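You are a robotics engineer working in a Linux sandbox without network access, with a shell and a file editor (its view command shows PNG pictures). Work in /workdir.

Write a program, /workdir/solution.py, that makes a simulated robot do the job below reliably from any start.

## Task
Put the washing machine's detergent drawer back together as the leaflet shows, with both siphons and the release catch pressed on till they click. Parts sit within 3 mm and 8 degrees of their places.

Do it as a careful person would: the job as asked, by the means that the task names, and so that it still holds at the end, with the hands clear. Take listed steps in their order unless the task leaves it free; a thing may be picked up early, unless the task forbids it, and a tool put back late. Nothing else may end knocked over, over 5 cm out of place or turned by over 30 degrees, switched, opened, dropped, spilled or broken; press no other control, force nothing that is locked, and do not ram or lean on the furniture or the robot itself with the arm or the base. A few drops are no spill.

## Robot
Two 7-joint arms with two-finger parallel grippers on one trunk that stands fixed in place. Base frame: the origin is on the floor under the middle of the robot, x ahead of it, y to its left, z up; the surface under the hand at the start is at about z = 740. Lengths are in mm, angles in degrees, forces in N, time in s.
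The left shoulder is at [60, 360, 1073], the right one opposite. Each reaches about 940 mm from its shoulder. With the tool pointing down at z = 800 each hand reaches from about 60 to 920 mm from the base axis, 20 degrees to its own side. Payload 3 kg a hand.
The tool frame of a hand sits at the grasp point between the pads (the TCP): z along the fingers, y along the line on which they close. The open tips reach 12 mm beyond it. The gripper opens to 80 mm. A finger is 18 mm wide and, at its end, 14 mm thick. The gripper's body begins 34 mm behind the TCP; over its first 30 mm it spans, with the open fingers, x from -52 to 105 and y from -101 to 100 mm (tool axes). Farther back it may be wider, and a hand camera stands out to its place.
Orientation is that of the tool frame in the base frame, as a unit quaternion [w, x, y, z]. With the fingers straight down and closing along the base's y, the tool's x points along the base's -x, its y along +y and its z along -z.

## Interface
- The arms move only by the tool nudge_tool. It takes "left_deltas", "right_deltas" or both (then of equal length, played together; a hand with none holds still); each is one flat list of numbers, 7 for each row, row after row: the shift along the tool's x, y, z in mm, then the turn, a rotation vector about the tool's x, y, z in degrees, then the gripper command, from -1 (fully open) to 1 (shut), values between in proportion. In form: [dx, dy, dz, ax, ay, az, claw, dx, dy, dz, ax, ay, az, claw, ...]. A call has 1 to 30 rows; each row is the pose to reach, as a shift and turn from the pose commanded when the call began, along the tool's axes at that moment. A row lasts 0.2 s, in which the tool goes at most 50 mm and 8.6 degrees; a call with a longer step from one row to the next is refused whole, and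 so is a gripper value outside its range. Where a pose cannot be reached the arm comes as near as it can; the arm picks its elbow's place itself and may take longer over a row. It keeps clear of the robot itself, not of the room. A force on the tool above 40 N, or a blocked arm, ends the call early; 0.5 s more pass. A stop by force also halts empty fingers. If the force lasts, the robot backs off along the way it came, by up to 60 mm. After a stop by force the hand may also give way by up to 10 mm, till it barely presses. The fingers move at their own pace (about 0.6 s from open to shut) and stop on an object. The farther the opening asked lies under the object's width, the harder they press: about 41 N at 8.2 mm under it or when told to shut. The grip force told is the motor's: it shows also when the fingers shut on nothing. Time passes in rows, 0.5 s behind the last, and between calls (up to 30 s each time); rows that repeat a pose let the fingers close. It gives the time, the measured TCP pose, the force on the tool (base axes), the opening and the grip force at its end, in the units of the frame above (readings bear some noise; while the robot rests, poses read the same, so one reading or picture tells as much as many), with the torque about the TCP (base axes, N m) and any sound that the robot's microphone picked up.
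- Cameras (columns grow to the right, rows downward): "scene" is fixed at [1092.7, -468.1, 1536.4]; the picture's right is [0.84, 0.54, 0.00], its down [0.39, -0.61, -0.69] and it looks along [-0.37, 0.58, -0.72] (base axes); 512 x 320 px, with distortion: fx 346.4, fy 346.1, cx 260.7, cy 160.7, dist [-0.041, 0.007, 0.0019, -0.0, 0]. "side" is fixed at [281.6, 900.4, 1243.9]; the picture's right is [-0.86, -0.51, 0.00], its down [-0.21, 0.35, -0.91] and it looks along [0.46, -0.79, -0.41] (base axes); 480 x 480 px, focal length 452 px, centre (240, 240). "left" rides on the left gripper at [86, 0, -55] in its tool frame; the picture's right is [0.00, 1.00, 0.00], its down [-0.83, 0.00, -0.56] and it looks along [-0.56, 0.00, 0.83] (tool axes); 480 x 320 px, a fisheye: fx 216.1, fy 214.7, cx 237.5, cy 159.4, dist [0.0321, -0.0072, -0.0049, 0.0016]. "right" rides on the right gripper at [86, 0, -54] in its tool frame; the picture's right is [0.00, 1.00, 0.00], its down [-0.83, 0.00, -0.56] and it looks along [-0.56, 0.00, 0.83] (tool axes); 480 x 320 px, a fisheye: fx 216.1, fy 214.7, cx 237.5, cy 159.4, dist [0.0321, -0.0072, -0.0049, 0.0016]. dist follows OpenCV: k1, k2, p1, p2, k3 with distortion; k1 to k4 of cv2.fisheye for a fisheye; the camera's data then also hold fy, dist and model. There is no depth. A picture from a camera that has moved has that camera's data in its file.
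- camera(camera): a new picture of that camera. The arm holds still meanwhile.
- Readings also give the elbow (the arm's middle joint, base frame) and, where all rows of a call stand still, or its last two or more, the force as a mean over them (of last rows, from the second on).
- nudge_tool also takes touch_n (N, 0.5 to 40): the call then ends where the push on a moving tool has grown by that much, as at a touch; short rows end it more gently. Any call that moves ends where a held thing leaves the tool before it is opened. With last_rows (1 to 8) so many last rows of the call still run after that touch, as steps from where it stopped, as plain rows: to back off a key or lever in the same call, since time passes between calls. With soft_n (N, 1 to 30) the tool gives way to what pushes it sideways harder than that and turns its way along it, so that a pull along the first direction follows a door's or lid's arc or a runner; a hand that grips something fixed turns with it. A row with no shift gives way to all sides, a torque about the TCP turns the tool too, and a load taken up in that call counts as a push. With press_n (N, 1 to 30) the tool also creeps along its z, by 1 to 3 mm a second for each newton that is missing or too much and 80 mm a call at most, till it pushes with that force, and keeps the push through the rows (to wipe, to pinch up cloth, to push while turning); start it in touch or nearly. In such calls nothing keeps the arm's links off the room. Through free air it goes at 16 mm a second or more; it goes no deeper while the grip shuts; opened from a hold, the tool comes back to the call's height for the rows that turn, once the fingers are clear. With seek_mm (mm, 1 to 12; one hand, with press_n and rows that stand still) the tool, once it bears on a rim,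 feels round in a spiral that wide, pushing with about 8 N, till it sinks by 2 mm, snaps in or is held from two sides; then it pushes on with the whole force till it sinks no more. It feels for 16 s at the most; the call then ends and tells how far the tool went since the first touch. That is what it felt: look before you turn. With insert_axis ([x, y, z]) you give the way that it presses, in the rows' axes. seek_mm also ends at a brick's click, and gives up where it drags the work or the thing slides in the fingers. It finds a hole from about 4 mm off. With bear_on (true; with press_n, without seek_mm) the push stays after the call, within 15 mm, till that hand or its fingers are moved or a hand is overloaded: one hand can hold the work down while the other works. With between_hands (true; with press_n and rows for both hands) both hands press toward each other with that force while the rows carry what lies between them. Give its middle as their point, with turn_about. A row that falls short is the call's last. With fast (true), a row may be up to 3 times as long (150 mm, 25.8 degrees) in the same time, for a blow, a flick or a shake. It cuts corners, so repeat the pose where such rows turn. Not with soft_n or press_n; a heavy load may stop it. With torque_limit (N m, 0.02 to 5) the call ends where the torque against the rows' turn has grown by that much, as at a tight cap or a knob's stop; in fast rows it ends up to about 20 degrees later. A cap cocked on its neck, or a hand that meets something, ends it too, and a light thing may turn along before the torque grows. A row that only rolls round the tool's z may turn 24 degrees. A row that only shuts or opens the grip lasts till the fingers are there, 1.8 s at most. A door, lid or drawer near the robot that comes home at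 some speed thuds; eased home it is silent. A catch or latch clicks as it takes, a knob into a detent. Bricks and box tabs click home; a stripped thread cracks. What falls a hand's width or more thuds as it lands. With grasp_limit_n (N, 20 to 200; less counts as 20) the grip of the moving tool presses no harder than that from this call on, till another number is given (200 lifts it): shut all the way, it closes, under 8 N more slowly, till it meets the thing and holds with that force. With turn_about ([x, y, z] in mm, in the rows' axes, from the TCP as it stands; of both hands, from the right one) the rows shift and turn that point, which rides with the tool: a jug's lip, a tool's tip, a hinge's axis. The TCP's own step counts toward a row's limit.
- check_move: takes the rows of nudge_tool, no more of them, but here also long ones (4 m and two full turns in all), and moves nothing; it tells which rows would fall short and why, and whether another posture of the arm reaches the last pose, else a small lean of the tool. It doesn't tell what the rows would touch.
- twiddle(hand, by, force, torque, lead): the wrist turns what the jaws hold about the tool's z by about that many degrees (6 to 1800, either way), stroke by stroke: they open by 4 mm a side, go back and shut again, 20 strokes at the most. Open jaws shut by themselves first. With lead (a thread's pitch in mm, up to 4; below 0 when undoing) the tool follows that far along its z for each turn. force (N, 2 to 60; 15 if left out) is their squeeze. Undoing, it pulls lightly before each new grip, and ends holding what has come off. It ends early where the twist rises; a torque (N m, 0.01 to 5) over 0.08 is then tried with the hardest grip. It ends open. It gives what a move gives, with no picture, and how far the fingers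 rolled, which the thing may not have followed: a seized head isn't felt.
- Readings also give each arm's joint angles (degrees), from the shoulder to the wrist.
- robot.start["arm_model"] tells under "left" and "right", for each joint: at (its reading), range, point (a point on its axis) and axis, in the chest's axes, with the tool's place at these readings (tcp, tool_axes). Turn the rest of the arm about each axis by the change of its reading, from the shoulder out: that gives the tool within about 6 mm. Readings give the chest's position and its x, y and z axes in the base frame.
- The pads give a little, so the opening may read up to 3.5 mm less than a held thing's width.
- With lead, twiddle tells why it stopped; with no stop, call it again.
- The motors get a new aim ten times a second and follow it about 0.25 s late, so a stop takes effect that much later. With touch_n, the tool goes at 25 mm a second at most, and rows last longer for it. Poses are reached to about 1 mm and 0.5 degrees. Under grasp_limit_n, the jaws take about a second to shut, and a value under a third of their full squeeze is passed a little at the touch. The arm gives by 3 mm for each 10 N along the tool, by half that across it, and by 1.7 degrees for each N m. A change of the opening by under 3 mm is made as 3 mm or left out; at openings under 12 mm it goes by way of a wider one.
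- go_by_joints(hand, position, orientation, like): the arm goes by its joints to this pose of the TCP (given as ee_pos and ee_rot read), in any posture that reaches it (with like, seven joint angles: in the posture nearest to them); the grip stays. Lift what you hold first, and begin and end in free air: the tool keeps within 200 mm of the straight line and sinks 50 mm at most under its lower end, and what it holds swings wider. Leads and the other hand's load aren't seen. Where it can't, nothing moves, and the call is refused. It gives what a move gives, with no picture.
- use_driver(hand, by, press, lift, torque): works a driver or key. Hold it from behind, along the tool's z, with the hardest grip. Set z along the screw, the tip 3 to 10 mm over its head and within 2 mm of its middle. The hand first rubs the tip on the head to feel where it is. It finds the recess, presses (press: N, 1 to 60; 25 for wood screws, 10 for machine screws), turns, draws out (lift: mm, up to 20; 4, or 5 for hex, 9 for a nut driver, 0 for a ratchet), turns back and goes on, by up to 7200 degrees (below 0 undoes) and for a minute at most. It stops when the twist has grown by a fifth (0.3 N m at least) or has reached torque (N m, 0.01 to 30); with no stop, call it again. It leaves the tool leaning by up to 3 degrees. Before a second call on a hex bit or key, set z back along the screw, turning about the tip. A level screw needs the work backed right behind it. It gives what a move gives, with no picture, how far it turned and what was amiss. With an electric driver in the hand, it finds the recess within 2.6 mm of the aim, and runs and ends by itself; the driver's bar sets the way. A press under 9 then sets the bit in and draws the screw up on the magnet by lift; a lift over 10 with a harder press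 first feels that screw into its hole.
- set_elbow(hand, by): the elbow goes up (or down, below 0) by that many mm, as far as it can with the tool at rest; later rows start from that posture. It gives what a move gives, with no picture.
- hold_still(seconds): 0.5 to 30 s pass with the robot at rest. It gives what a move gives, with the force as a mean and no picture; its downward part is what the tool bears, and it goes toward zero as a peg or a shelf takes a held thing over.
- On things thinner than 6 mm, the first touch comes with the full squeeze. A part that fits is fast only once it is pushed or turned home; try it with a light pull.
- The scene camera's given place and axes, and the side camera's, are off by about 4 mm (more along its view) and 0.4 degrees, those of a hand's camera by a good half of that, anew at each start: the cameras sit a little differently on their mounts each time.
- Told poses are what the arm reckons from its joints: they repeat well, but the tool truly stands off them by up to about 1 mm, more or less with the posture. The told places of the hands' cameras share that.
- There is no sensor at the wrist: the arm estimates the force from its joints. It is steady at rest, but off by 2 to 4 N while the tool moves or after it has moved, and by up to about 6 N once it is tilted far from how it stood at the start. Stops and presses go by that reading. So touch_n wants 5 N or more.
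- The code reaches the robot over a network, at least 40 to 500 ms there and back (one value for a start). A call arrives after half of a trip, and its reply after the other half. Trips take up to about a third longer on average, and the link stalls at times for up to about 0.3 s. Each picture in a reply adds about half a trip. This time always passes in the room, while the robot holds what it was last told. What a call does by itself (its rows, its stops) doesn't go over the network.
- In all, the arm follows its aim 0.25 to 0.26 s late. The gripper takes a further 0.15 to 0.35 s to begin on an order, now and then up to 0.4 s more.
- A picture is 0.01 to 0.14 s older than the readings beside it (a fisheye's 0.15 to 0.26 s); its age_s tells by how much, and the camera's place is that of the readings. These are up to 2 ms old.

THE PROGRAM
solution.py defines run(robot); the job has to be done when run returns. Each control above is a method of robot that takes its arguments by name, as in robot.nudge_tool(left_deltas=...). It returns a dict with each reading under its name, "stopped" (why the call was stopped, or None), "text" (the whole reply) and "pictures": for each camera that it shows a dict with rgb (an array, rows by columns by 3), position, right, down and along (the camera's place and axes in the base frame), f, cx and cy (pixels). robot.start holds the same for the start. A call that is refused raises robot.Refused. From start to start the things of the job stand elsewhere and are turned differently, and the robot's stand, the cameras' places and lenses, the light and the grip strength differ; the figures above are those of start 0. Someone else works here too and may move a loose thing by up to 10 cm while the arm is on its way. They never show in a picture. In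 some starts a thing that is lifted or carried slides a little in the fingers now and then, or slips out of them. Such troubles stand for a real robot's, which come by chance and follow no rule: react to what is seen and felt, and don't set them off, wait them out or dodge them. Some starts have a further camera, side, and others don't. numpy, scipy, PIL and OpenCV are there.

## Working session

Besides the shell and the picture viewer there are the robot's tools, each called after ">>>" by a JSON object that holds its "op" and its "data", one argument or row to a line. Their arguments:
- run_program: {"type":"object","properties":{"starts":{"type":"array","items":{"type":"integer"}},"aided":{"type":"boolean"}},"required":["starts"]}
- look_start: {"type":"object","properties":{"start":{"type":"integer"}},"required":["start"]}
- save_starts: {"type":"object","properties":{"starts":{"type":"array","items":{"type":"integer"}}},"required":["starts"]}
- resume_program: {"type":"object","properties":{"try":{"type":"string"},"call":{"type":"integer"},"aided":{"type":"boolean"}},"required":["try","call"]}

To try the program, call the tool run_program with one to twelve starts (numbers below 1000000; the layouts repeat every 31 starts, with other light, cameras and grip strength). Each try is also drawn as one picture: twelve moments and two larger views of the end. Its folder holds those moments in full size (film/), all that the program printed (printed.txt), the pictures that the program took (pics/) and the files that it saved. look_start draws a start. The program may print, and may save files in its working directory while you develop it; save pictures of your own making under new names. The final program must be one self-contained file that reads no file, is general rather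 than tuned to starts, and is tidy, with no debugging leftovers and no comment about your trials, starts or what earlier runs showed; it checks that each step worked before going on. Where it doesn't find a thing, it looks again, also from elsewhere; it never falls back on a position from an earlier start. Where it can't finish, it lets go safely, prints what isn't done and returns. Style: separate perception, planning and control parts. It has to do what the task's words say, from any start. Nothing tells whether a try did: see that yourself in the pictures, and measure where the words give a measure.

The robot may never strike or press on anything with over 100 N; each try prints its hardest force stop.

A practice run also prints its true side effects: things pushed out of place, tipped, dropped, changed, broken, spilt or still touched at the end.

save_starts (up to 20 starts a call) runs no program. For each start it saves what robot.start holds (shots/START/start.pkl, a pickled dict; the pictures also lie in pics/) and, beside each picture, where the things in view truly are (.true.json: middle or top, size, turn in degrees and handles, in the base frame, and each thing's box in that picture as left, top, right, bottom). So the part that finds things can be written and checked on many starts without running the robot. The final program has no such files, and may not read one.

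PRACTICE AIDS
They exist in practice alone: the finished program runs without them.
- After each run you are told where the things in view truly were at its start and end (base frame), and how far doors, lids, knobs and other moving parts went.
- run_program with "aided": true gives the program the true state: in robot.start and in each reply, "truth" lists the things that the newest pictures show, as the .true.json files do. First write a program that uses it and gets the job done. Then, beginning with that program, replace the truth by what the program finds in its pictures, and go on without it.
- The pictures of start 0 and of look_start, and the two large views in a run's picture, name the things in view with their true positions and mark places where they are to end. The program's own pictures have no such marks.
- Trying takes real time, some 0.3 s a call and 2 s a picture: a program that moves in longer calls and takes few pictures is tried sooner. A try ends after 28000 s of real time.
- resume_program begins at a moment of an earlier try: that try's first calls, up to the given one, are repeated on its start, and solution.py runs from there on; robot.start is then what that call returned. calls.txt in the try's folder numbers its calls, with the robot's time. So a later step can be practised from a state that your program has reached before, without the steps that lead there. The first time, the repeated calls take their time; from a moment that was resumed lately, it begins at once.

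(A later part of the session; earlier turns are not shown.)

```bash
cd /workdir && ls -la . src dev && wc -l src/*.py && cat src/00_geometry.py
```

```text
.:
total 76
drwxr-xr-x  9 agent agent  4096 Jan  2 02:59 .
drwxr-xr-x 22 root  root   4096 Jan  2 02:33 ..
drwxr-xr-x  2 agent agent  4096 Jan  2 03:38 dev
drwxr-xr-x  2 agent agent  4096 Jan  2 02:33 pics
drwxr-xr-x 12 agent agent  4096 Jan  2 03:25 runs
-rw-r--r--  1 agent agent   428 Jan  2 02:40 sheet.py
drwxr-xr-x 33 agent agent  4096 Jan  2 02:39 shots
-rw-r--r--  1 agent agent 29907 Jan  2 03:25 solution.py
drwxr-xr-x  2 agent agent  4096 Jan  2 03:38 src
drwxr-xr-x  3 agent agent  4096 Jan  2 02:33 start0
drwxr-xr-x  2 agent agent  4096 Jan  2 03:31 tmp
-rw-r--r--  1 agent agent   270 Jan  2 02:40 up.py

dev:
total 92
drwxr-xr-x 2 agent agent 4096 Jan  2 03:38 .
drwxr-xr-x 9 agent agent 4096 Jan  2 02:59 ..
-rw-r--r-- 1 agent agent 3075 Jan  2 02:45 base.py
-rw-r--r-- 1 agent agent 1869 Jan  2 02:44 cam.py
-rw-r--r-- 1 agent agent 1998 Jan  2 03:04 dbg.py
-rw-r--r-- 1 agent agent 1528 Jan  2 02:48 e1.py
-rw-r--r-- 1 agent agent 2391 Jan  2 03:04 e2.py
-rw-r--r-- 1 agent agent 4466 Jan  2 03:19 e3.py
-rw-r--r-- 1 agent agent  861 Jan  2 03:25 e4.py
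-rw-r--r-- 1 agent agent 3760 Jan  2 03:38 lib.py
-rw-r--r-- 1 agent agent 2251 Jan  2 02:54 show.py
-rw-r--r-- 1 agent agent  528 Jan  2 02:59 t1.py
-rw-r--r-- 1 agent agent 2249 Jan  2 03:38 t10.py
-rw-r--r-- 1 agent agent 1739 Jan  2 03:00 t2.py
-rw-r--r-- 1 agent agent  591 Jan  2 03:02 t3.py
-rw-r--r-- 1 agent agent  753 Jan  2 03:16 t4.py
-rw-r--r-- 1 agent agent 1104 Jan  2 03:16 t5.py
-rw-r--r-- 1 agent agent  372 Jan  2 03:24 t6.py
-rw-r--r-- 1 agent agent 1798 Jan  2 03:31 t7.py
-rw-r--r-- 1 agent agent 1314 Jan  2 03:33 t8.py
-rw-r--r-- 1 agent agent 1022 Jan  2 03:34 t9.py
-rw-r--r-- 1 agent agent  199 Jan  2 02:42 truth.py

src:
total 60
drwxr-xr-x 2 agent agent 4096 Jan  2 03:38 .
drwxr-xr-x 9 agent agent 4096 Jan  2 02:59 ..
-rw-r--r-- 1 agent agent 9814 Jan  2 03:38 00_geometry.py
-rw-r--r-- 1 agent agent 7629 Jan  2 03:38 10_things.py
-rw-r--r-- 1 agent agent 8668 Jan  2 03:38 20_perception.py
-rw-r--r-- 1 agent agent 6952 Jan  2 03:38 25_search.py
-rw-r--r-- 1 agent agent 4402 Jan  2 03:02 30_kinematics.py
-rw-r--r-- 1 agent agent 3796 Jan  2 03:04 50_rig.py
  220 src/00_geometry.py
  142 src/10_things.py
  168 src/20_perception.py
  130 src/25_search.py
   73 src/30_kinematics.py
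   84 src/50_rig.py
  817 total
"""Puts a washing machine's detergent drawer together, in the order of its leaflet.

Lengths are in mm, angles in degrees and forces in N; a pose is a 4 x 4 matrix.
The file has five parts: geometry, the things of the job, perception, planning and control.
"""
import itertools
from dataclasses import dataclass

import cv2
import numpy as np
from scipy.spatial.transform import Rotation

cv2.setNumThreads(1)

# ======================================================================================
# Geometry
# ======================================================================================

X, Y, Z = np.eye(3)


def unit(v):
    v = np.asarray(v, float)
    return v / (np.linalg.norm(v, axis=-1, keepdims=True) + 1e-12)


def frame(rotation=np.eye(3), position=(0, 0, 0)):
    pose = np.eye(4)
    pose[:3, :3], pose[:3, 3] = rotation, position
    return pose


def shift(*offset):
    return frame(position=np.ravel(offset))


def turn(axis, angle=1.0):
    return frame(cv2.Rodrigues(np.radians(angle) * np.asarray(axis, float))[0])


def twist(delta):
    """The pose for a shift and a rotation vector."""
    return shift(delta[:3]) @ turn(delta[3:])


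def untwist(pose):
    return np.r_[pose[:3, 3], Rotation.from_matrix(pose[:3, :3]).as_rotvec(degrees=True)]


def inverse(pose):
    return frame(pose[:3, :3].T, -pose[:3, :3].T @ pose[:3, 3])


def apply(pose, points):
    return np.asarray(points, float) @ pose[:3, :3].T + pose[:3, 3]


def apart(a, b):
    """The distance and the angle between two poses."""
    delta = untwist(inverse(a) @ b)
    return np.linalg.norm(delta[:3]), np.linalg.norm(delta[3:])


def between(a, b, share):
    return a @ twist(share * untwist(inverse(a) @ b))


def heading(vector):
    return np.degrees(np.arctan2(vector[1], vector[0]))


def wrap(angle):
    return (angle + 180) % 360 - 180


class Shape:
    """A rigid union of boxes (x0, x1, y0, y1, z0, z1, fillet) and upright cylinders
    (x, y, radius, z0, z1, bore at the bottom, bore at the top, fillet at the top)."""

    def __init__(self, boxes=(), cylinders=(), marks=(), spacing=None):
        self.boxes = np.array([(*b, 0)[:7] for b in boxes], float).reshape(-1, 7)
        self.cylinders = np.array([(*c, 0, 0, 0)[:8] for c in cylinders], float).reshape(-1, 8)
        x, y, r, z0, z1 = self.cylinders.T[:5]
        self.low = np.vstack([self.boxes[:, 0:6:2], np.c_[x - r, y - r, z0]])
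        self.high = np.vstack([self.boxes[:, 1:6:2], np.c_[x + r, y + r, z1]])
        self.middle = (self.low.min(0) + self.high.max(0)) / 2
        self.size = self.high.max(0) - self.low.min(0)
        self.radius = np.linalg.norm(self.size) / 2
        self.hulls = [np.array(list(itertools.product(*zip(b[0:6:2], b[1:6:2])))) for b in self.boxes]
        self.hulls += [np.vstack([(x, y, z) + r * circle(16) for z in (z0, z1)])
                       for x, y, r, z0, z1 in self.cylinders[:, :5]]
        self.corners = np.vstack(self.hulls)
        if spacing:
            self._sample_edges(spacing, marks)

    def _sample_edges(self, spacing, marks):
        """Points on the convex edges: centre of the fillet, tangent, both faces' normals, fillet, owner."""
        rows = []

        def add(points, tangent, first, second, fillet, owner):
            points = np.atleast_2d(points)
            vectors = [np.broadcast_to(v, points.shape) for v in (tangent, first, second)]
            rows.append(np.c_[points, *vectors, np.tile([fillet, owner], (len(points), 1))])

        def spread(start, end):
            count = max(1, round((end - start) / spacing))
            return start + (end - start) * (np.arange(count)[:, None] + 0.5) / count

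        axes = np.eye(3)
        for owner, box in enumerate(self.boxes):
            low, high = box[0:6:2] + box[6], box[1:6:2] - box[6]
            for i, s, t in itertools.product(range(3), (-1, 1), (-1, 1)):
                j, k = (i + 1) % 3, (i + 2) % 3
                foot = axes[j] * (high if s > 0 else low)[j] + axes[k] * (high if t > 0 else low)[k]
                add(foot + axes[i] * spread(low[i], high[i]), axes[i], s * axes[j], t * axes[k], box[6], owner)
        for owner, (x, y, r, z0, z1, below, above, fillet) in enumerate(self.cylinders, len(self.boxes)):
            rims = (r, z0, 1, -Z, 0), (r - fillet, z1 - fillet, 1, Z, fillet), (below, z0, -1, -Z, 0), (above, z1, -1, Z, 0)
            for radius, z, outward, face, rounding in rims:
                if radius:
                    out = circle(max(12, round(2 * np.pi * radius / spacing)))
                    add((x, y, z) + radius * out, np.cross(Z, out), face, outward * out, rounding, owner)
            for sign in (-1, 1):
                add((x, y, 0) + Z * spread(z0, z1 - fillet), sign * Z, 0, 0, r, owner)
        edges = np.vstack(rows)
        first, second = edges[:, 6:9], edges[:, 9:12]
        corner = edges[:, :3] + edges[:, 12:13] * (first + second)
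        covered = sum(self._contains(corner + k * (first - second), edges[:, 13]) for k in (-0.3, 0.3))
        rows = [edges[(covered == 0) | ~first.any(1)]]
        for start, end, normal in marks:
            way = np.subtract(end, start)
            add(start + unit(way) * spread(0, np.linalg.norm(way)), unit(way), normal, normal, 0, -1)
        self.edges = np.vstack(rows)

    def _contains(self, points, owners):
        inside = ((points[:, None] > self.low) & (points[:, None] < self.high)).all(2)
        radial = np.linalg.norm(points[:, None, :2] - self.cylinders[:, :2], axis=2)
        inside[:, len(self.boxes):] &= radial < self.cylinders[:, 2]
        return (inside & (owners[:, None] != np.arange(inside.shape[1]))).any(1)

    def hides(self, points, eye, margin, owners=None):
        """Which points the shape, grown by margin, hides from the eye."""
        way = (eye - points + 1e-9)[:, None]
        a, b = (self.low - margin - points[:, None]) / way, (self.high + margin - points[:, None]) / way
        enter, leave = np.minimum(a, b).max(2), np.maximum(a, b).min(2)
        n = len(self.boxes)
        offset, flat = points[:, None, :2] - self.cylinders[:, :2], way[..., :2]
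        speed = (flat ** 2).sum(2)
        nearest = -(offset * flat).sum(2) / speed
        half = nearest ** 2 - ((offset ** 2).sum(2) - (self.cylinders[:, 2] + margin) ** 2) / speed
        half = np.sqrt(np.maximum(half, 0))
        enter[:, n:], leave[:, n:] = np.maximum(enter[:, n:], nearest - half), np.minimum(leave[:, n:], nearest + half)
        hit = (enter < leave) & (leave > 0) & (leave < 1)
        if owners is not None:
            hit &= owners[:, None] != np.arange(hit.shape[1])
        return hit.any(1)

    def outline(self, eye):
        """The edge points seen from the eye, with their tangents, the directions across them
        (outward at a contour), whether they lie on a contour, and their rows in self.edges."""
        core, tangent, first, second = np.split(self.edges[:, :12], 4, axis=1)
        sight = unit(eye - core)
        facing = np.c_[(first * sight).sum(1), (second * sight).sum(1)] > 0
        across = np.cross(tangent, sight)
        seen = (facing.any(1) | ~first.any(1)) & (np.linalg.norm(across, axis=1) > 0.3)
        across = unit(across) * np.where((across * (first + second)).sum(1, keepdims=True) < 0, -1, 1)
        contour = ~facing.all(1)
        points = core + self.edges[:, 12:13] * np.where(contour[:, None], across, unit(first + second))
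        index = np.flatnonzero(seen)
        index = index[~self.hides(points[index], eye, -0.2, self.edges[index, 13])]
        return points[index], tangent[index], across[index], contour[index], index

    def blocks(self, poses):
        """The bounding boxes of the primitives at one or many poses."""
        return Blocks.at(poses, (self.low + self.high) / 2, (self.high - self.low) / 2)


@dataclass
class Blocks:
    """Oriented boxes: centres (..., n, 3), axes (..., n, 3, 3) and half sizes (n, 3)."""
    centres: np.ndarray
    axes: np.ndarray
    halves: np.ndarray

    @staticmethod
    def at(poses, centres, halves):
        rotations = np.repeat(poses[..., None, :3, :3], len(halves), axis=-3)
        return Blocks(np.einsum("...nij,...nj->...ni", rotations, centres) + poses[..., None, :3, 3], rotations, halves)

    @staticmethod
    def join(many):
        return Blocks(np.concatenate([b.centres for b in many], -2), np.concatenate([b.axes for b in many], -3),
                      np.concatenate([b.halves for b in many]))

    def __getitem__(self, placings):
        return Blocks(self.centres[placings], self.axes[placings], self.halves)

    def lowest(self):
        return self.centres[..., 2] - (np.abs(self.axes[..., 2, :]) * self.halves).sum(-1)

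    def gaps(self, fixed, most=40.0):
        """For each box of each of many placings, a lower bound of its distance to the fixed boxes."""
        offsets = fixed.centres - self.centres[:, :, None]
        reach = np.linalg.norm(self.halves, axis=1)[:, None] + np.linalg.norm(fixed.halves, axis=1) + most
        p, i, j = np.nonzero((offsets ** 2).sum(-1) < reach ** 2)
        a, b = self.axes[p, i].transpose(0, 2, 1), fixed.axes[j].transpose(0, 2, 1)
        crossed = np.cross(a[:, :, None], b[:, None]).reshape(-1, 9, 3)
        directions = unit(np.concatenate([a, b, crossed], 1))
        gap = np.abs(directions @ offsets[p, i, j][:, :, None])[..., 0]
        for axes, halves in ((self.axes[p, i], self.halves[i]), (fixed.axes[j], fixed.halves[j])):
            gap -= (np.abs(directions @ axes) * halves[:, None]).sum(2)
        result = np.full(self.centres.shape[:2], most)
        np.minimum.at(result, (p, i), gap.max(1))
        return result


def circle(count):
    angles = np.arange(count) * 2 * np.pi / count
    return np.c_[np.cos(angles), np.sin(angles), np.zeros(count)]
```

```bash
cd /workdir && cat src/10_things.py
```

```text
# ======================================================================================
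# The things of the job
# ======================================================================================

HANDS = ("left", "right")
WIDEST = 80.0
TABLE = 740.0
DOWN = turn(Y, 180)
HALF_TURN = turn(Z, 180)


def mirrored(x0, x1, y0, y1, *rest):
    """A box and its mirror image across y = 0."""
    return [(x0, x1, y0, y1, *rest), (x0, x1, -y1, -y0, *rest)]


def guide(x, y):
    """The four ribs that guide a plate across the channel with its middle at y."""
    return [(x + dx - 2, x + dx + 2, y + dy - 2.5, y + dy + 2.5, 3, 38) for dx in (-4.75, 4.75) for dy in (-20.5, 20.5)]


SHELL = Shape(
    [(-120, 120, -75, 75, 0, 3), (-120, -117, -75, 75, 3, 40), *mirrored(-117, 120, 72, 75, 3, 40),
     *mirrored(-117, 120, 23, 26, 3, 40), (-28.5, -25.5, -23, 23, 3, 40), (61.5, 64.5, -23, 23, 3, 40),
     (-44.5, -41.5, 26, 72, 3, 40), (117, 120, -72, 72, 3, 10), *guide(0, -49), *guide(88, 49),
     (87, 105, -4, 4, 3, 40), (-126, -120, -30, 30, 0, 40), (-132, -126, -38, 38, 0, 40)],
    [(-70, 0, 5, 3, 28), (15, 0, 5, 3, 28), (-70, 0, 15, 3, 3.3), (15, 0, 15, 3, 3.3)], spacing=4)
SIPHON = Shape(cylinders=[(0, 0, 9.5, 0, 29, 5.5, 0, 2)], spacing=1.5)
COVER = Shape([(-89.5, 87.5, -26, 26, 6.5, 9), *mirrored(-86, -2.7, 20, 22, 0, 6.5), *mirrored(2.7, 86, 20, 22, 0, 6.5)],
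              [(x, 0, 16, 9, 20, 0, 12) for x in (-42.5, 42.5)], spacing=3)
CATCH = Shape([(-19, 19, -13, 13, 14, 22, 2), (-13, 13, -8, 8, 0, 14)], spacing=1.5)
PLATE = Shape([(-2, 2, -22.5, 22.5, 0, 43), (-6, 6, -16, 16, 43, 57, 1.5)], spacing=2)
BASKET = Shape([(-34.5, 34.5, -22, 22, 0, 2), *mirrored(-34.5, 34.5, 19.5, 22, 2, 34),
                (-34.5, -32, -19.5, 19.5, 2, 34), (32, 34.5, -19.5, 19.5, 2, 34), (-1.5, 1.5, -19.5, 19.5, 2, 39),
                (-6, 6, -16, 16, 39, 55, 1.5)], spacing=2)
PANEL = Shape([(-16, 0, -85, 85, 0, 66, 3), (0, 13, -45, 45, 40, 44), *mirrored(0, 13, 39, 45, 0, 40),
               *mirrored(8, 13, 32, 39, 0, 40)],
              marks=[((-16.5, -35, z), (-16.5, 35, z), -X) for z in (10, 31)], spacing=3)
BLOCK = Shape([(-60, 60, -30, 30, 0, 6), *[(x - 4, x + 4, -30, 30, 6, 20) for x in (-42, -28, 28, 42)]], spacing=3)
DISC = Shape(cylinders=[(0, 0, 15, 0, 0.3)])
LEAFLET_FOOT = Shape([(0, 190, -210, 210, 0, 1)])
LEAFLET_FACE = Shape([(-4, 4, -235, 235, 0, 310)])
LEAFLET_LEAN = turn(Y, 30)

FINGER_BOXES = 6
PLAY = 5.5


def gripper(opening, travel=0.0):
    """The hand in its tool frame, fingers first; each finger is thickened by the travel that it may make outward."""
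    inner, outer = opening / 2, opening / 2 + travel
    return Shape([*mirrored(-9, 9, inner, outer + 14, -5, 12), *mirrored(-10, 10, inner + 8, outer + 20, -14, -5),
                  *mirrored(-11, 11, inner + 11, outer + 26, -34, -14), (-21, 21, -103, 103, -100, -34),
                  (-52, -21, -17, 17, -84, -43), (73, 97, -15, 15, -80, -48), (97, 106, -15, 15, -83, -58),
                  (21, 73, -5, 5, -97, -65), (-68, 46, -78, 46, -155, -100), (-48, 48, -48, 48, -250, -155)])


def hand_blocks(tools, widths):
    """The room that the hand takes at each tool pose while it closes on a thing of that width, or lets it go."""
    shape = gripper(2, PLAY - 1)
    centres = (shape.low + shape.high) / 2
    outward = Y * np.sign(centres[:, 1:2]) * (np.arange(len(centres)) < FINGER_BOXES)[:, None]
    return Blocks.at(tools, centres + outward * np.reshape(widths, (-1, 1, 1)) / 2, (shape.high - shape.low) / 2)


@dataclass
class Grasps:
    """Tool poses in a thing's frame, with the width between the pads and a cost for each."""
    tools: np.ndarray
    widths: np.ndarray
    costs: np.ndarray

    @staticmethod
    def around(shape, pinches):
        """All ways to lay the pads on the pinches (point, closing axis, width, cost) that keep the hand off the shape."""
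        rows = []
        for point, axis, width, cost in pinches:
            forward = X if axis is Z else -Z
            for sign, angle, depth in itertools.product((1, -1), range(0, 360, 10), (3.5, 6, 8.2)):
                axes = np.column_stack([np.cross(sign * axis, forward), sign * axis, forward])
                tool = frame(axes, point) @ turn(Y, angle) @ shift(0, 0, -depth)
                rows.append((tool, width, cost + 0.15 * (depth - 3.5)))
        tools, widths, costs = map(np.array, zip(*rows))
        free = hand_blocks(tools, widths).gaps(shape.blocks(np.eye(4)), 2).min(1) > 0.6
        return Grasps(tools[free], widths[free], costs[free])


class Thing:
    """Something on the table.

    downs are the directions in its own frame that may point down while it rests, and it looks the same
    after a turn by 360 / fold about its z. A part also has pinches, a seat in the shell's frame,
    and the height over that seat at which it enters its guides."""

    def __init__(self, name, shape, tint, downs=(-Z,), fold=1, pinches=(), seat=None, entry=0.0, clicks=False):
        self.name, self.shape, self.tint, self.fold, self.entry, self.clicks = name, shape, tint, fold, entry, clicks
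        self.seat = seat and shift(seat)
        self.twins = [turn(Z, 360 * k / fold) for k in range(fold)]
        self.rests = [self._resting(unit(down)) for down in downs]
        self.grasps = Grasps.around(shape, pinches) if pinches else None
        self.pose = None

    def _resting(self, down):
        """Its pose on a level plane, with its middle over the origin."""
        axis = unit(np.cross(down, -Z)) if abs(down[2]) < 0.999 else Y
        pose = turn(axis, np.degrees(np.arccos(-down[2])))
        middle = apply(pose, self.shape.middle)
        return shift(-middle[0], -middle[1], -apply(pose, self.shape.corners)[:, 2].min()) @ pose

    @property
    def middle(self):
        return apply(self.pose, self.shape.middle)


def siphon(colour, x):
    pinches = [((0, 0, z), Y, 19, cost) for z, cost in ((14.5, 0.2), (19, 0), (23.5, 0.4))] + [((0, 0, 14.5), Z, 29, 3)]
    return Thing(f"{colour} siphon", SIPHON, colour, (X, -Z, Z), 8, pinches, (x, 0, 3), 25, clicks=True)


def plate(name, tint, seat):
    pinches = [((0, 0, 50), X, 12, 0), ((0, 0, 50), Y, 32, 2)]
    return Thing(name, PLATE, tint, (-Z, (1, 0, -0.093)), 2, pinches, seat, 37)


def catalogue():
    """The shell, the parts in the leaflet's order, the plates' block and the leaflet."""
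    walls = [((x, y, 33), Y, 3, 1 + abs(x) / 60) for x in (-90, -60, 40) for y in (-24.5, 24.5)]
    shell = Thing("shell", SHELL, "pale", pinches=[((-27, 0, 33), X, 3, 0), ((63, 0, 33), X, 3, 1.5), *walls])
    cover = Thing("cover", COVER, "sky", (-Z, Z), 1,
                  [((x, 0, 16), axis, 32, 0) for x in (-42.5, 42.5) for axis in (X, Y)] + [((0, 0, 8), Y, 52, 3)],
                  (-27.5, 0, 33.5), 6.5)
    catch = Thing("release catch", CATCH, "orange", (-Z, Z, (0, 1, -0.3), (1, 0, -0.35)), 2,
                  [((0, 0, 19.4), Y, 26, 0), ((0, 0, 20), X, 38, 1)], (96, 0, 28), 12, clicks=True)
    basket = Thing("basket", BASKET, "yellow", (-Z, X, Y, (21, 0, 28.5)), 2,
                   [((0, 0, 47), X, 12, 0), ((0, 0, 47), Y, 32, 1), ((0, 0, 22), Y, 44, 3)], (-80.75, 49, 3), 37)
    panel = Thing("front panel", PANEL, "pale", (-Z, -X, X), 1,
                  [((-8, y, 55), X, 16, abs(y) / 20) for y in (-60, -30, 0, 30, 60)], (-133.3, 0, 0), 40)
    parts = [siphon("blue", -70), siphon("green", 15), cover, catch, plate("sieve", "pale", (88, 49, 3)),
             plate("gate", "purple", (0, -49, 3)), basket, panel]
    return shell, parts, Thing("block", BLOCK, "wood", fold=2), Thing("leaflet", LEAFLET_FOOT, "pale")
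```

```bash
cd /workdir && cat src/20_perception.py src/25_search.py
```

```text
# ======================================================================================
# Perception
# ======================================================================================

class Unknown:
    """A pose that is being estimated: base @ twist(delta) @ tail, where delta has the spread sigma."""

    def __init__(self, base, sigma, tail=np.eye(4), shape=None):
        self.base, self.sigma, self.tail, self.shape = base, np.array(sigma, float), tail, shape
        self.delta = np.zeros(6)
        self.support = self.count = 0
        self.spread = self.sigma

    @property
    def pivot(self):
        return self.base @ twist(self.delta)

    @property
    def pose(self):
        return self.pivot @ self.tail


class Camera:
    """What is learnt about a hand's camera: how it sits on its mount, and how the table's colour looks to it."""

    def __init__(self):
        self.mount = Unknown(np.eye(4), (2.5, 2.5, 2.5, 0.3, 0.3, 0.3))
        self.table_tints = []


class View:
    """A picture of a hand's fisheye camera."""
    FIELD = np.radians(61)
    ARM_ERROR = (0.5, 0.5, 0.5, 0.08, 0.08, 0.08)
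    # Log ratios of red to green and of blue to green, less those of the table.
    TINTS = {"table": (0, 0), "wood": (0.08, -0.33), "pale": (-0.2, 0.25), "sky": (-0.5, 0.38), "blue": (-0.85, 0.65),
             "green": (-0.65, -0.18), "purple": (0.12, 0.62), "yellow": (-0.02, -0.8), "orange": (0.42, -0.62)}

    def __init__(self, picture, camera, hands):
        axes = Rotation.from_matrix(np.column_stack([picture[k] for k in ("right", "down", "along")]))
        self.own = Unknown(frame(axes.as_matrix(), picture["position"]), self.ARM_ERROR)
        self.camera, self.mount, self.hands, self.rgb = camera, camera.mount, hands, picture["rgb"]
        self.focal = np.array([picture["f"], picture["fy"]])
        self.centre = np.array([picture["cx"], picture["cy"]])
        self.lens = np.r_[np.array(picture["dist"])[::-1], 1]
        smooth = cv2.GaussianBlur(self.rgb.astype(np.float32) / 255, (0, 0), 0.6)
        self.lab = cv2.cvtColor(smooth, cv2.COLOR_RGB2Lab)
        logs = np.log(smooth + 0.03)
        self.tints = logs[..., ::2] - logs[..., 1:2]
        self._shares = None
        self._note_table_tint()

    def _note_table_tint(self):
        points = level_grid((700, 0, TABLE), (250, 450), 20).reshape(-1, 3)
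        tints = sample(self.tints, self.project(points[None])[0])[0][self.sees(points)]
        brown = tints[tints[:, 0] - tints[:, 1] > 0.25]
        if len(brown) > 100:
            self.camera.table_tints.append(np.median(brown, 0))

    def share(self, tint):
        """For each pixel, how likely it is to show that tint rather than another."""
        if self._shares is None:
            tints = self.tints - np.median(self.camera.table_tints or [(0.22, -0.3)], 0).astype(np.float32)
            merits = np.array([-((tints - np.float32(t)) ** 2).sum(2) / 0.025 for t in self.TINTS.values()])
            weights = np.exp(merits - merits.max(0))
            self._shares = dict(zip(self.TINTS, (255 * weights / weights.sum(0)).astype(np.uint8)))
        return self._shares[tint]

    @property
    def eye(self):
        return self.pose[:3, 3]

    @property
    def pose(self):
        return self.own.base @ twist(self.own.delta + self.mount.delta)

    def project(self, points):
        """The pixels of points, and whether they lie in the picture."""
        local = apply(inverse(self.pose), points)
        radius = np.hypot(local[..., 0], local[..., 1]) + 1e-9
        angle = np.arctan2(radius, local[..., 2])
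        pixels = self.centre + self.focal * local[..., :2] * (angle * np.polyval(self.lens, angle ** 2) / radius)[..., None]
        inside = (pixels > 3) & (pixels < np.array(self.rgb.shape[1::-1]) - 4)
        return pixels, (angle < self.FIELD) & inside.all(-1)

    def sees(self, points, others=(), margin=1.5):
        """Which points are in the picture and hidden neither by a hand nor by the other (shape, pose) pairs."""
        seen = self.project(points)[1]
        for shape, pose in (*self.hands, *others):
            back = inverse(pose)
            seen[seen] = ~shape.hides(apply(back, points[seen]), apply(back, self.eye), margin)
        return seen

    def find_edges(self, points, tangent, across, span):
        """How many pixels across each model edge the picture's edge lies, and how clear it is."""
        scale = np.linalg.norm(points - self.eye, axis=1, keepdims=True) / self.focal[0]
        pixel, normal, side = self.project(np.stack([points, points + across * scale, points + tangent * scale]))[0]
        steps = np.arange(-span - 1, span + 1.01, 0.5)
        lines = pixel[:, None] + steps[:, None] * (normal - pixel)[:, None]
        profile = sum(sample(self.lab, lines + k * (side - pixel)[:, None]) for k in (-1, 0, 1)) / 3
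        slope = np.linalg.norm(profile[:, 2:] - profile[:, :-2], axis=2)
        left, peak, right = slope[:, :-2], slope[:, 1:-1], slope[:, 2:]
        merit = np.sqrt(peak) * np.exp(-(steps[2:-2] / span) ** 2) * ((peak > left) & (peak >= right))
        rows, best = np.arange(len(points)), merit.argmax(1)
        left, peak, right = left[rows, best], peak[rows, best], right[rows, best]
        offset = steps[2:-2][best] + 0.25 * np.clip((right - left) / (2 * peak - left - right + 1e-6), -1, 1)
        return offset, (merit.max(1) > 0) * peak ** 2 / (peak ** 2 + 3.0 ** 2), scale


def sample(image, pixels):
    return cv2.remap(image, pixels.astype(np.float32), None, cv2.INTER_LINEAR, borderMode=cv2.BORDER_REPLICATE)


def level_grid(centre, half, cell):
    """A level grid of points around centre; x grows with the column and y with the row."""
    columns, rows = (np.arange(-n, n + 1) * cell for n in np.round(np.broadcast_to(half, 2) / cell).astype(int))
    return np.stack([*np.meshgrid(columns, rows), np.zeros((len(rows), len(columns)))], -1) + centre


def edge_terms(body, view, others, span):
    """The offsets of a body's visible edges in a view, their clarity, and their derivatives by both poses."""
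    pose = body.pose
    points, tangent, across, contour, index = body.shape.outline(apply(inverse(pose), view.eye))
    points, tangent, across = apply(pose, points), tangent @ pose[:3, :3].T, across @ pose[:3, :3].T
    seen = view.sees(points, others)
    if not seen.any():
        return None
    points, tangent, across = points[seen], tangent[seen], across[seen]
    offset, clarity, scale = view.find_edges(points, tangent, across, span)
    clarity *= np.where(contour[seen] | (body.shape.edges[index[seen], 12] == 0), 1, 0.15)

    def derivative(about):
        moment = np.radians(np.cross(points - about[:3, 3], across))
        return np.c_[across @ about[:3, :3], moment @ about[:3, :3]] / scale
    return offset, clarity, derivative(body.pivot), -derivative(view.pose), index[seen]


def fit(bodies, views, others=(), spans=(5, 4, 3, 2, 1.5, 1.5), cameras=False, mounts=False):
    """Moves the bodies, and if asked the cameras and their mounts, till the models' edges meet the pictures'."""
    unknowns = [*bodies, *(v.own for v in views if cameras), *{id(v.mount): v.mount for v in views if mounts}.values()]
    slot = {id(u): slice(6 * k, 6 * k + 6) for k, u in enumerate(unknowns)}
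    prior = np.concatenate([u.sigma for u in unknowns]) ** -2
    for span in spans:
        matrix, pull = np.diag(prior), -prior * np.concatenate([u.delta for u in unknowns])
        for body in bodies:
            body.support = body.count = 0
            around = [*others, *((b.shape, b.pose) for b in bodies if b is not body)]
            for view in views:
                terms = edge_terms(body, view, around, span)
                if terms is None:
                    continue
                offset, clarity, by_body, by_camera = terms[:4]
                jacobian = np.zeros((len(offset), len(prior)))
                for unknown, block in ((body, by_body), (view.own, by_camera), (view.mount, by_camera)):
                    if id(unknown) in slot:
                        jacobian[:, slot[id(unknown)]] = block
                weighted = jacobian.T * (clarity / (1 + (offset / (0.5 * span)) ** 2) ** 2)
                matrix += weighted @ jacobian
                pull += weighted @ offset
                body.support += (clarity * np.exp(-offset ** 2)).sum()
                body.count += len(offset)
        covariance = np.linalg.inv(matrix)
        step = covariance @ pull
        for unknown in unknowns:
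            unknown.delta = unknown.delta + step[slot[id(unknown)]]
            unknown.spread = np.sqrt(np.diag(covariance)[slot[id(unknown)]])


class Patch:
    """A level piece of the room as one view shows it: how far each cell speaks for a tint or against it.

    others are (shape, pose, tint) of known things. Cells on those of the same tint say nothing,
    and cells on the rest say nothing against it."""
    NEUTRAL = 0.4

    def __init__(self, view, tint, centre, half, cell, others):
        self.eye, self.centre, self.cell = view.eye, np.asarray(centre, float), cell
        grid = level_grid(centre, half, cell)
        self.size = grid.shape[:2]
        offsets = self.eye - grid
        steep = offsets[..., 2] > 0.27 * np.linalg.norm(offsets, axis=2)
        self.weight = np.zeros(self.size, np.float32)
        self.weight[steep] = view.sees(grid[steep], margin=4)
        self.value = sample(view.share(tint), view.project(grid)[0]) / np.float32(255) - self.NEUTRAL
        for shape, pose, other in others:
            covered = cv2.dilate(self.silhouette(shape, pose, self.size), np.ones((3, 3), np.uint8)) > 0
            self.weight[covered & ((self.value < 0) | (other == tint))] = 0
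        self.weight *= (offsets[..., 2] * (250 / np.linalg.norm(offsets, axis=2)) ** 3 / 250).clip(0, 1.5).astype(np.float32)

    def silhouette(self, shape, pose, size):
        mask = np.zeros(size, np.uint8)
        for hull in shape.hulls:
            rays = apply(pose, hull) - self.eye
            points = self.eye + rays * (self.centre[2] - self.eye[2]) / np.minimum(rays[:, 2:], -5)
            cells = (points - self.centre)[:, :2] / self.cell + (np.array(size[::-1]) - 1) / 2
            cv2.fillConvexPoly(mask, cv2.convexHull(np.round(cells.clip(-3000, 3000) * 8).astype(np.int32)), 1, shift=3)
        return mask


@dataclass
class Guess:
    """A pose of a thing, with the evidence of its tint, the part of its silhouette which shows that tint,
    and the part of its edges that the pictures show."""
    pose: np.ndarray
    evidence: float
    fill: float
    edges: float = 0.0


def slide(thing, poses, reach, views, others):
    """For each of some poses with nearly the same middle, the best guess within reach of it on its level."""
    shape = thing.shape
    centre = apply(poses[0], shape.middle)
    height = np.ptp(apply(poses[0], shape.corners)[:, 2])
    cell = max(1.2, shape.radius / 35)
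    steps, half = int(np.ceil(reach / cell)), int((shape.radius + height) / cell)
    patches = [Patch(view, thing.tint, centre, (half + steps) * cell, cell, others)
               for view in views if view.project(apply(poses[0], shape.corners))[1].any()]
    guesses = []
    for pose in poses:
        evidence, weight = np.zeros((2, 2 * steps + 1, 2 * steps + 1))
        for patch in patches:
            mask = patch.silhouette(shape, pose, (2 * half + 1,) * 2).astype(np.float32)
            evidence += cv2.matchTemplate(patch.value * patch.weight, mask, cv2.TM_CCORR) * cell ** 2
            weight += cv2.matchTemplate(patch.weight, mask, cv2.TM_CCORR) * cell ** 2
        best = np.unravel_index(evidence.argmax(), evidence.shape)
        fill = (evidence[best] + Patch.NEUTRAL * weight[best]) / (weight[best] + 20)
        guesses.append(Guess(shift((best[1] - steps) * cell, (best[0] - steps) * cell, 0) @ pose, evidence[best], fill))
    return guesses


def blobs(thing, low, high, views, others, count=3):
    """The places between the corners low and high where the views agree best on the thing's tint."""
    cell, centre = 6, (*np.add(low, high) / 2, TABLE + min(thing.shape.middle[2], 25))
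    half = np.subtract(high, low) / 2
    patches = [Patch(view, thing.tint, centre, half, cell, others) for view in views]
    votes = sum(p.value * p.weight for p in patches) / (sum(p.weight for p in patches) + 0.1)
    votes = cv2.GaussianBlur(np.maximum(votes, -0.1), (0, 0), 0.3 * thing.shape.radius / cell)
    grid, places = level_grid(centre, half, cell), []
    while len(places) < count and votes.max() > 0.02:
        places.append(grid[np.unravel_index(votes.argmax(), votes.shape)])
        votes[np.linalg.norm(grid - places[-1], axis=2) < thing.shape.radius + 15] = -1
    return places


def spun(pose, shape, angle):
    """The pose turned about the vertical through the shape's middle."""
    middle = apply(pose, shape.middle)
    return shift(middle) @ turn(Z, angle) @ shift(-middle) @ pose


def on_level(shape, pose, play=5.0, tilt=0.2):
    """The unknown pose of a thing that rests about at pose."""
    pivot = shift(apply(pose, shape.middle))
    return Unknown(pivot, (play, play, 2 * tilt, tilt, tilt, play), inverse(pivot) @ pose, shape)


def polish(thing, pose, views, others, tilt=0.2, spans=(6, 5, 4, 3, 2, 1.5, 1.5)):
    """The guess that comes of fitting the thing's edges, beginning at pose."""
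    body = on_level(thing.shape, pose, tilt=tilt)
    fit([body], views, [other[:2] for other in others], spans)
    guess, = slide(thing, [body.pose], 0, views, others)
    guess.edges = body.support / (body.count + 5)
    return guess


def bore_side(pose, views, others):
    """Above zero where the views show a siphon's dark bore at its bottom, below zero where at its top."""
    verdict = 0.0
    for view, (z, side) in itertools.product(views, ((0, 1), (SIPHON.size[2], -1))):
        rings = apply(pose, np.vstack([(0, 0, z) + radius * circle(12) for radius in (2, 7.5)]))
        offset = view.eye - rings.mean(0)
        facing = -side * unit(offset) @ pose[:3, 2]
        if facing > 0.35 and view.sees(rings, [other[:2] for other in others]).mean() > 0.9:
            inner, outer = sample(view.lab, view.project(rings[None])[0])[0, :, 0].reshape(2, -1).mean(1)
            verdict += side * np.clip(0.8 - inner / outer, -0.2, 0.2) * (facing * 400 / np.linalg.norm(offset)) ** 2
    return verdict


def search(thing, place, views, others, lifts=(0,)):
    """The best guess for a thing that rests near place, in any of its ways."""
    shape, guesses = thing.shape, []
    for rest, lift in itertools.product(thing.rests, lifts):
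        pose = shift(*place[:2], TABLE + lift) @ rest
        span = 360 / thing.fold if abs(rest[2, 2]) > 0.999 else 360
        found = slide(thing, [spun(pose, shape, a) for a in np.arange(0, span, 12)], 0.6 * shape.radius + 8, views, others)
        best = int(np.argmax([guess.evidence for guess in found]))
        guesses += [found[best], found[best - len(found) // 2]] if span == 360 else [found[best]]
    guesses = sorted(guesses, key=lambda guess: -guess.evidence)[:5]
    results = []
    for guess in guesses:
        if guess.evidence > 0.6 * guesses[0].evidence:
            finer = slide(thing, [spun(guess.pose, shape, a) for a in range(-9, 10, 3)], 0.1 * shape.radius + 3, views, others)
            guess = max(finer, key=lambda guess: guess.evidence)
            results.append(polish(thing, guess.pose, views, others) if hasattr(shape, "edges") else guess)
    return max(results, key=lambda guess: guess.evidence * (guess.edges + 0.05), default=None)
```

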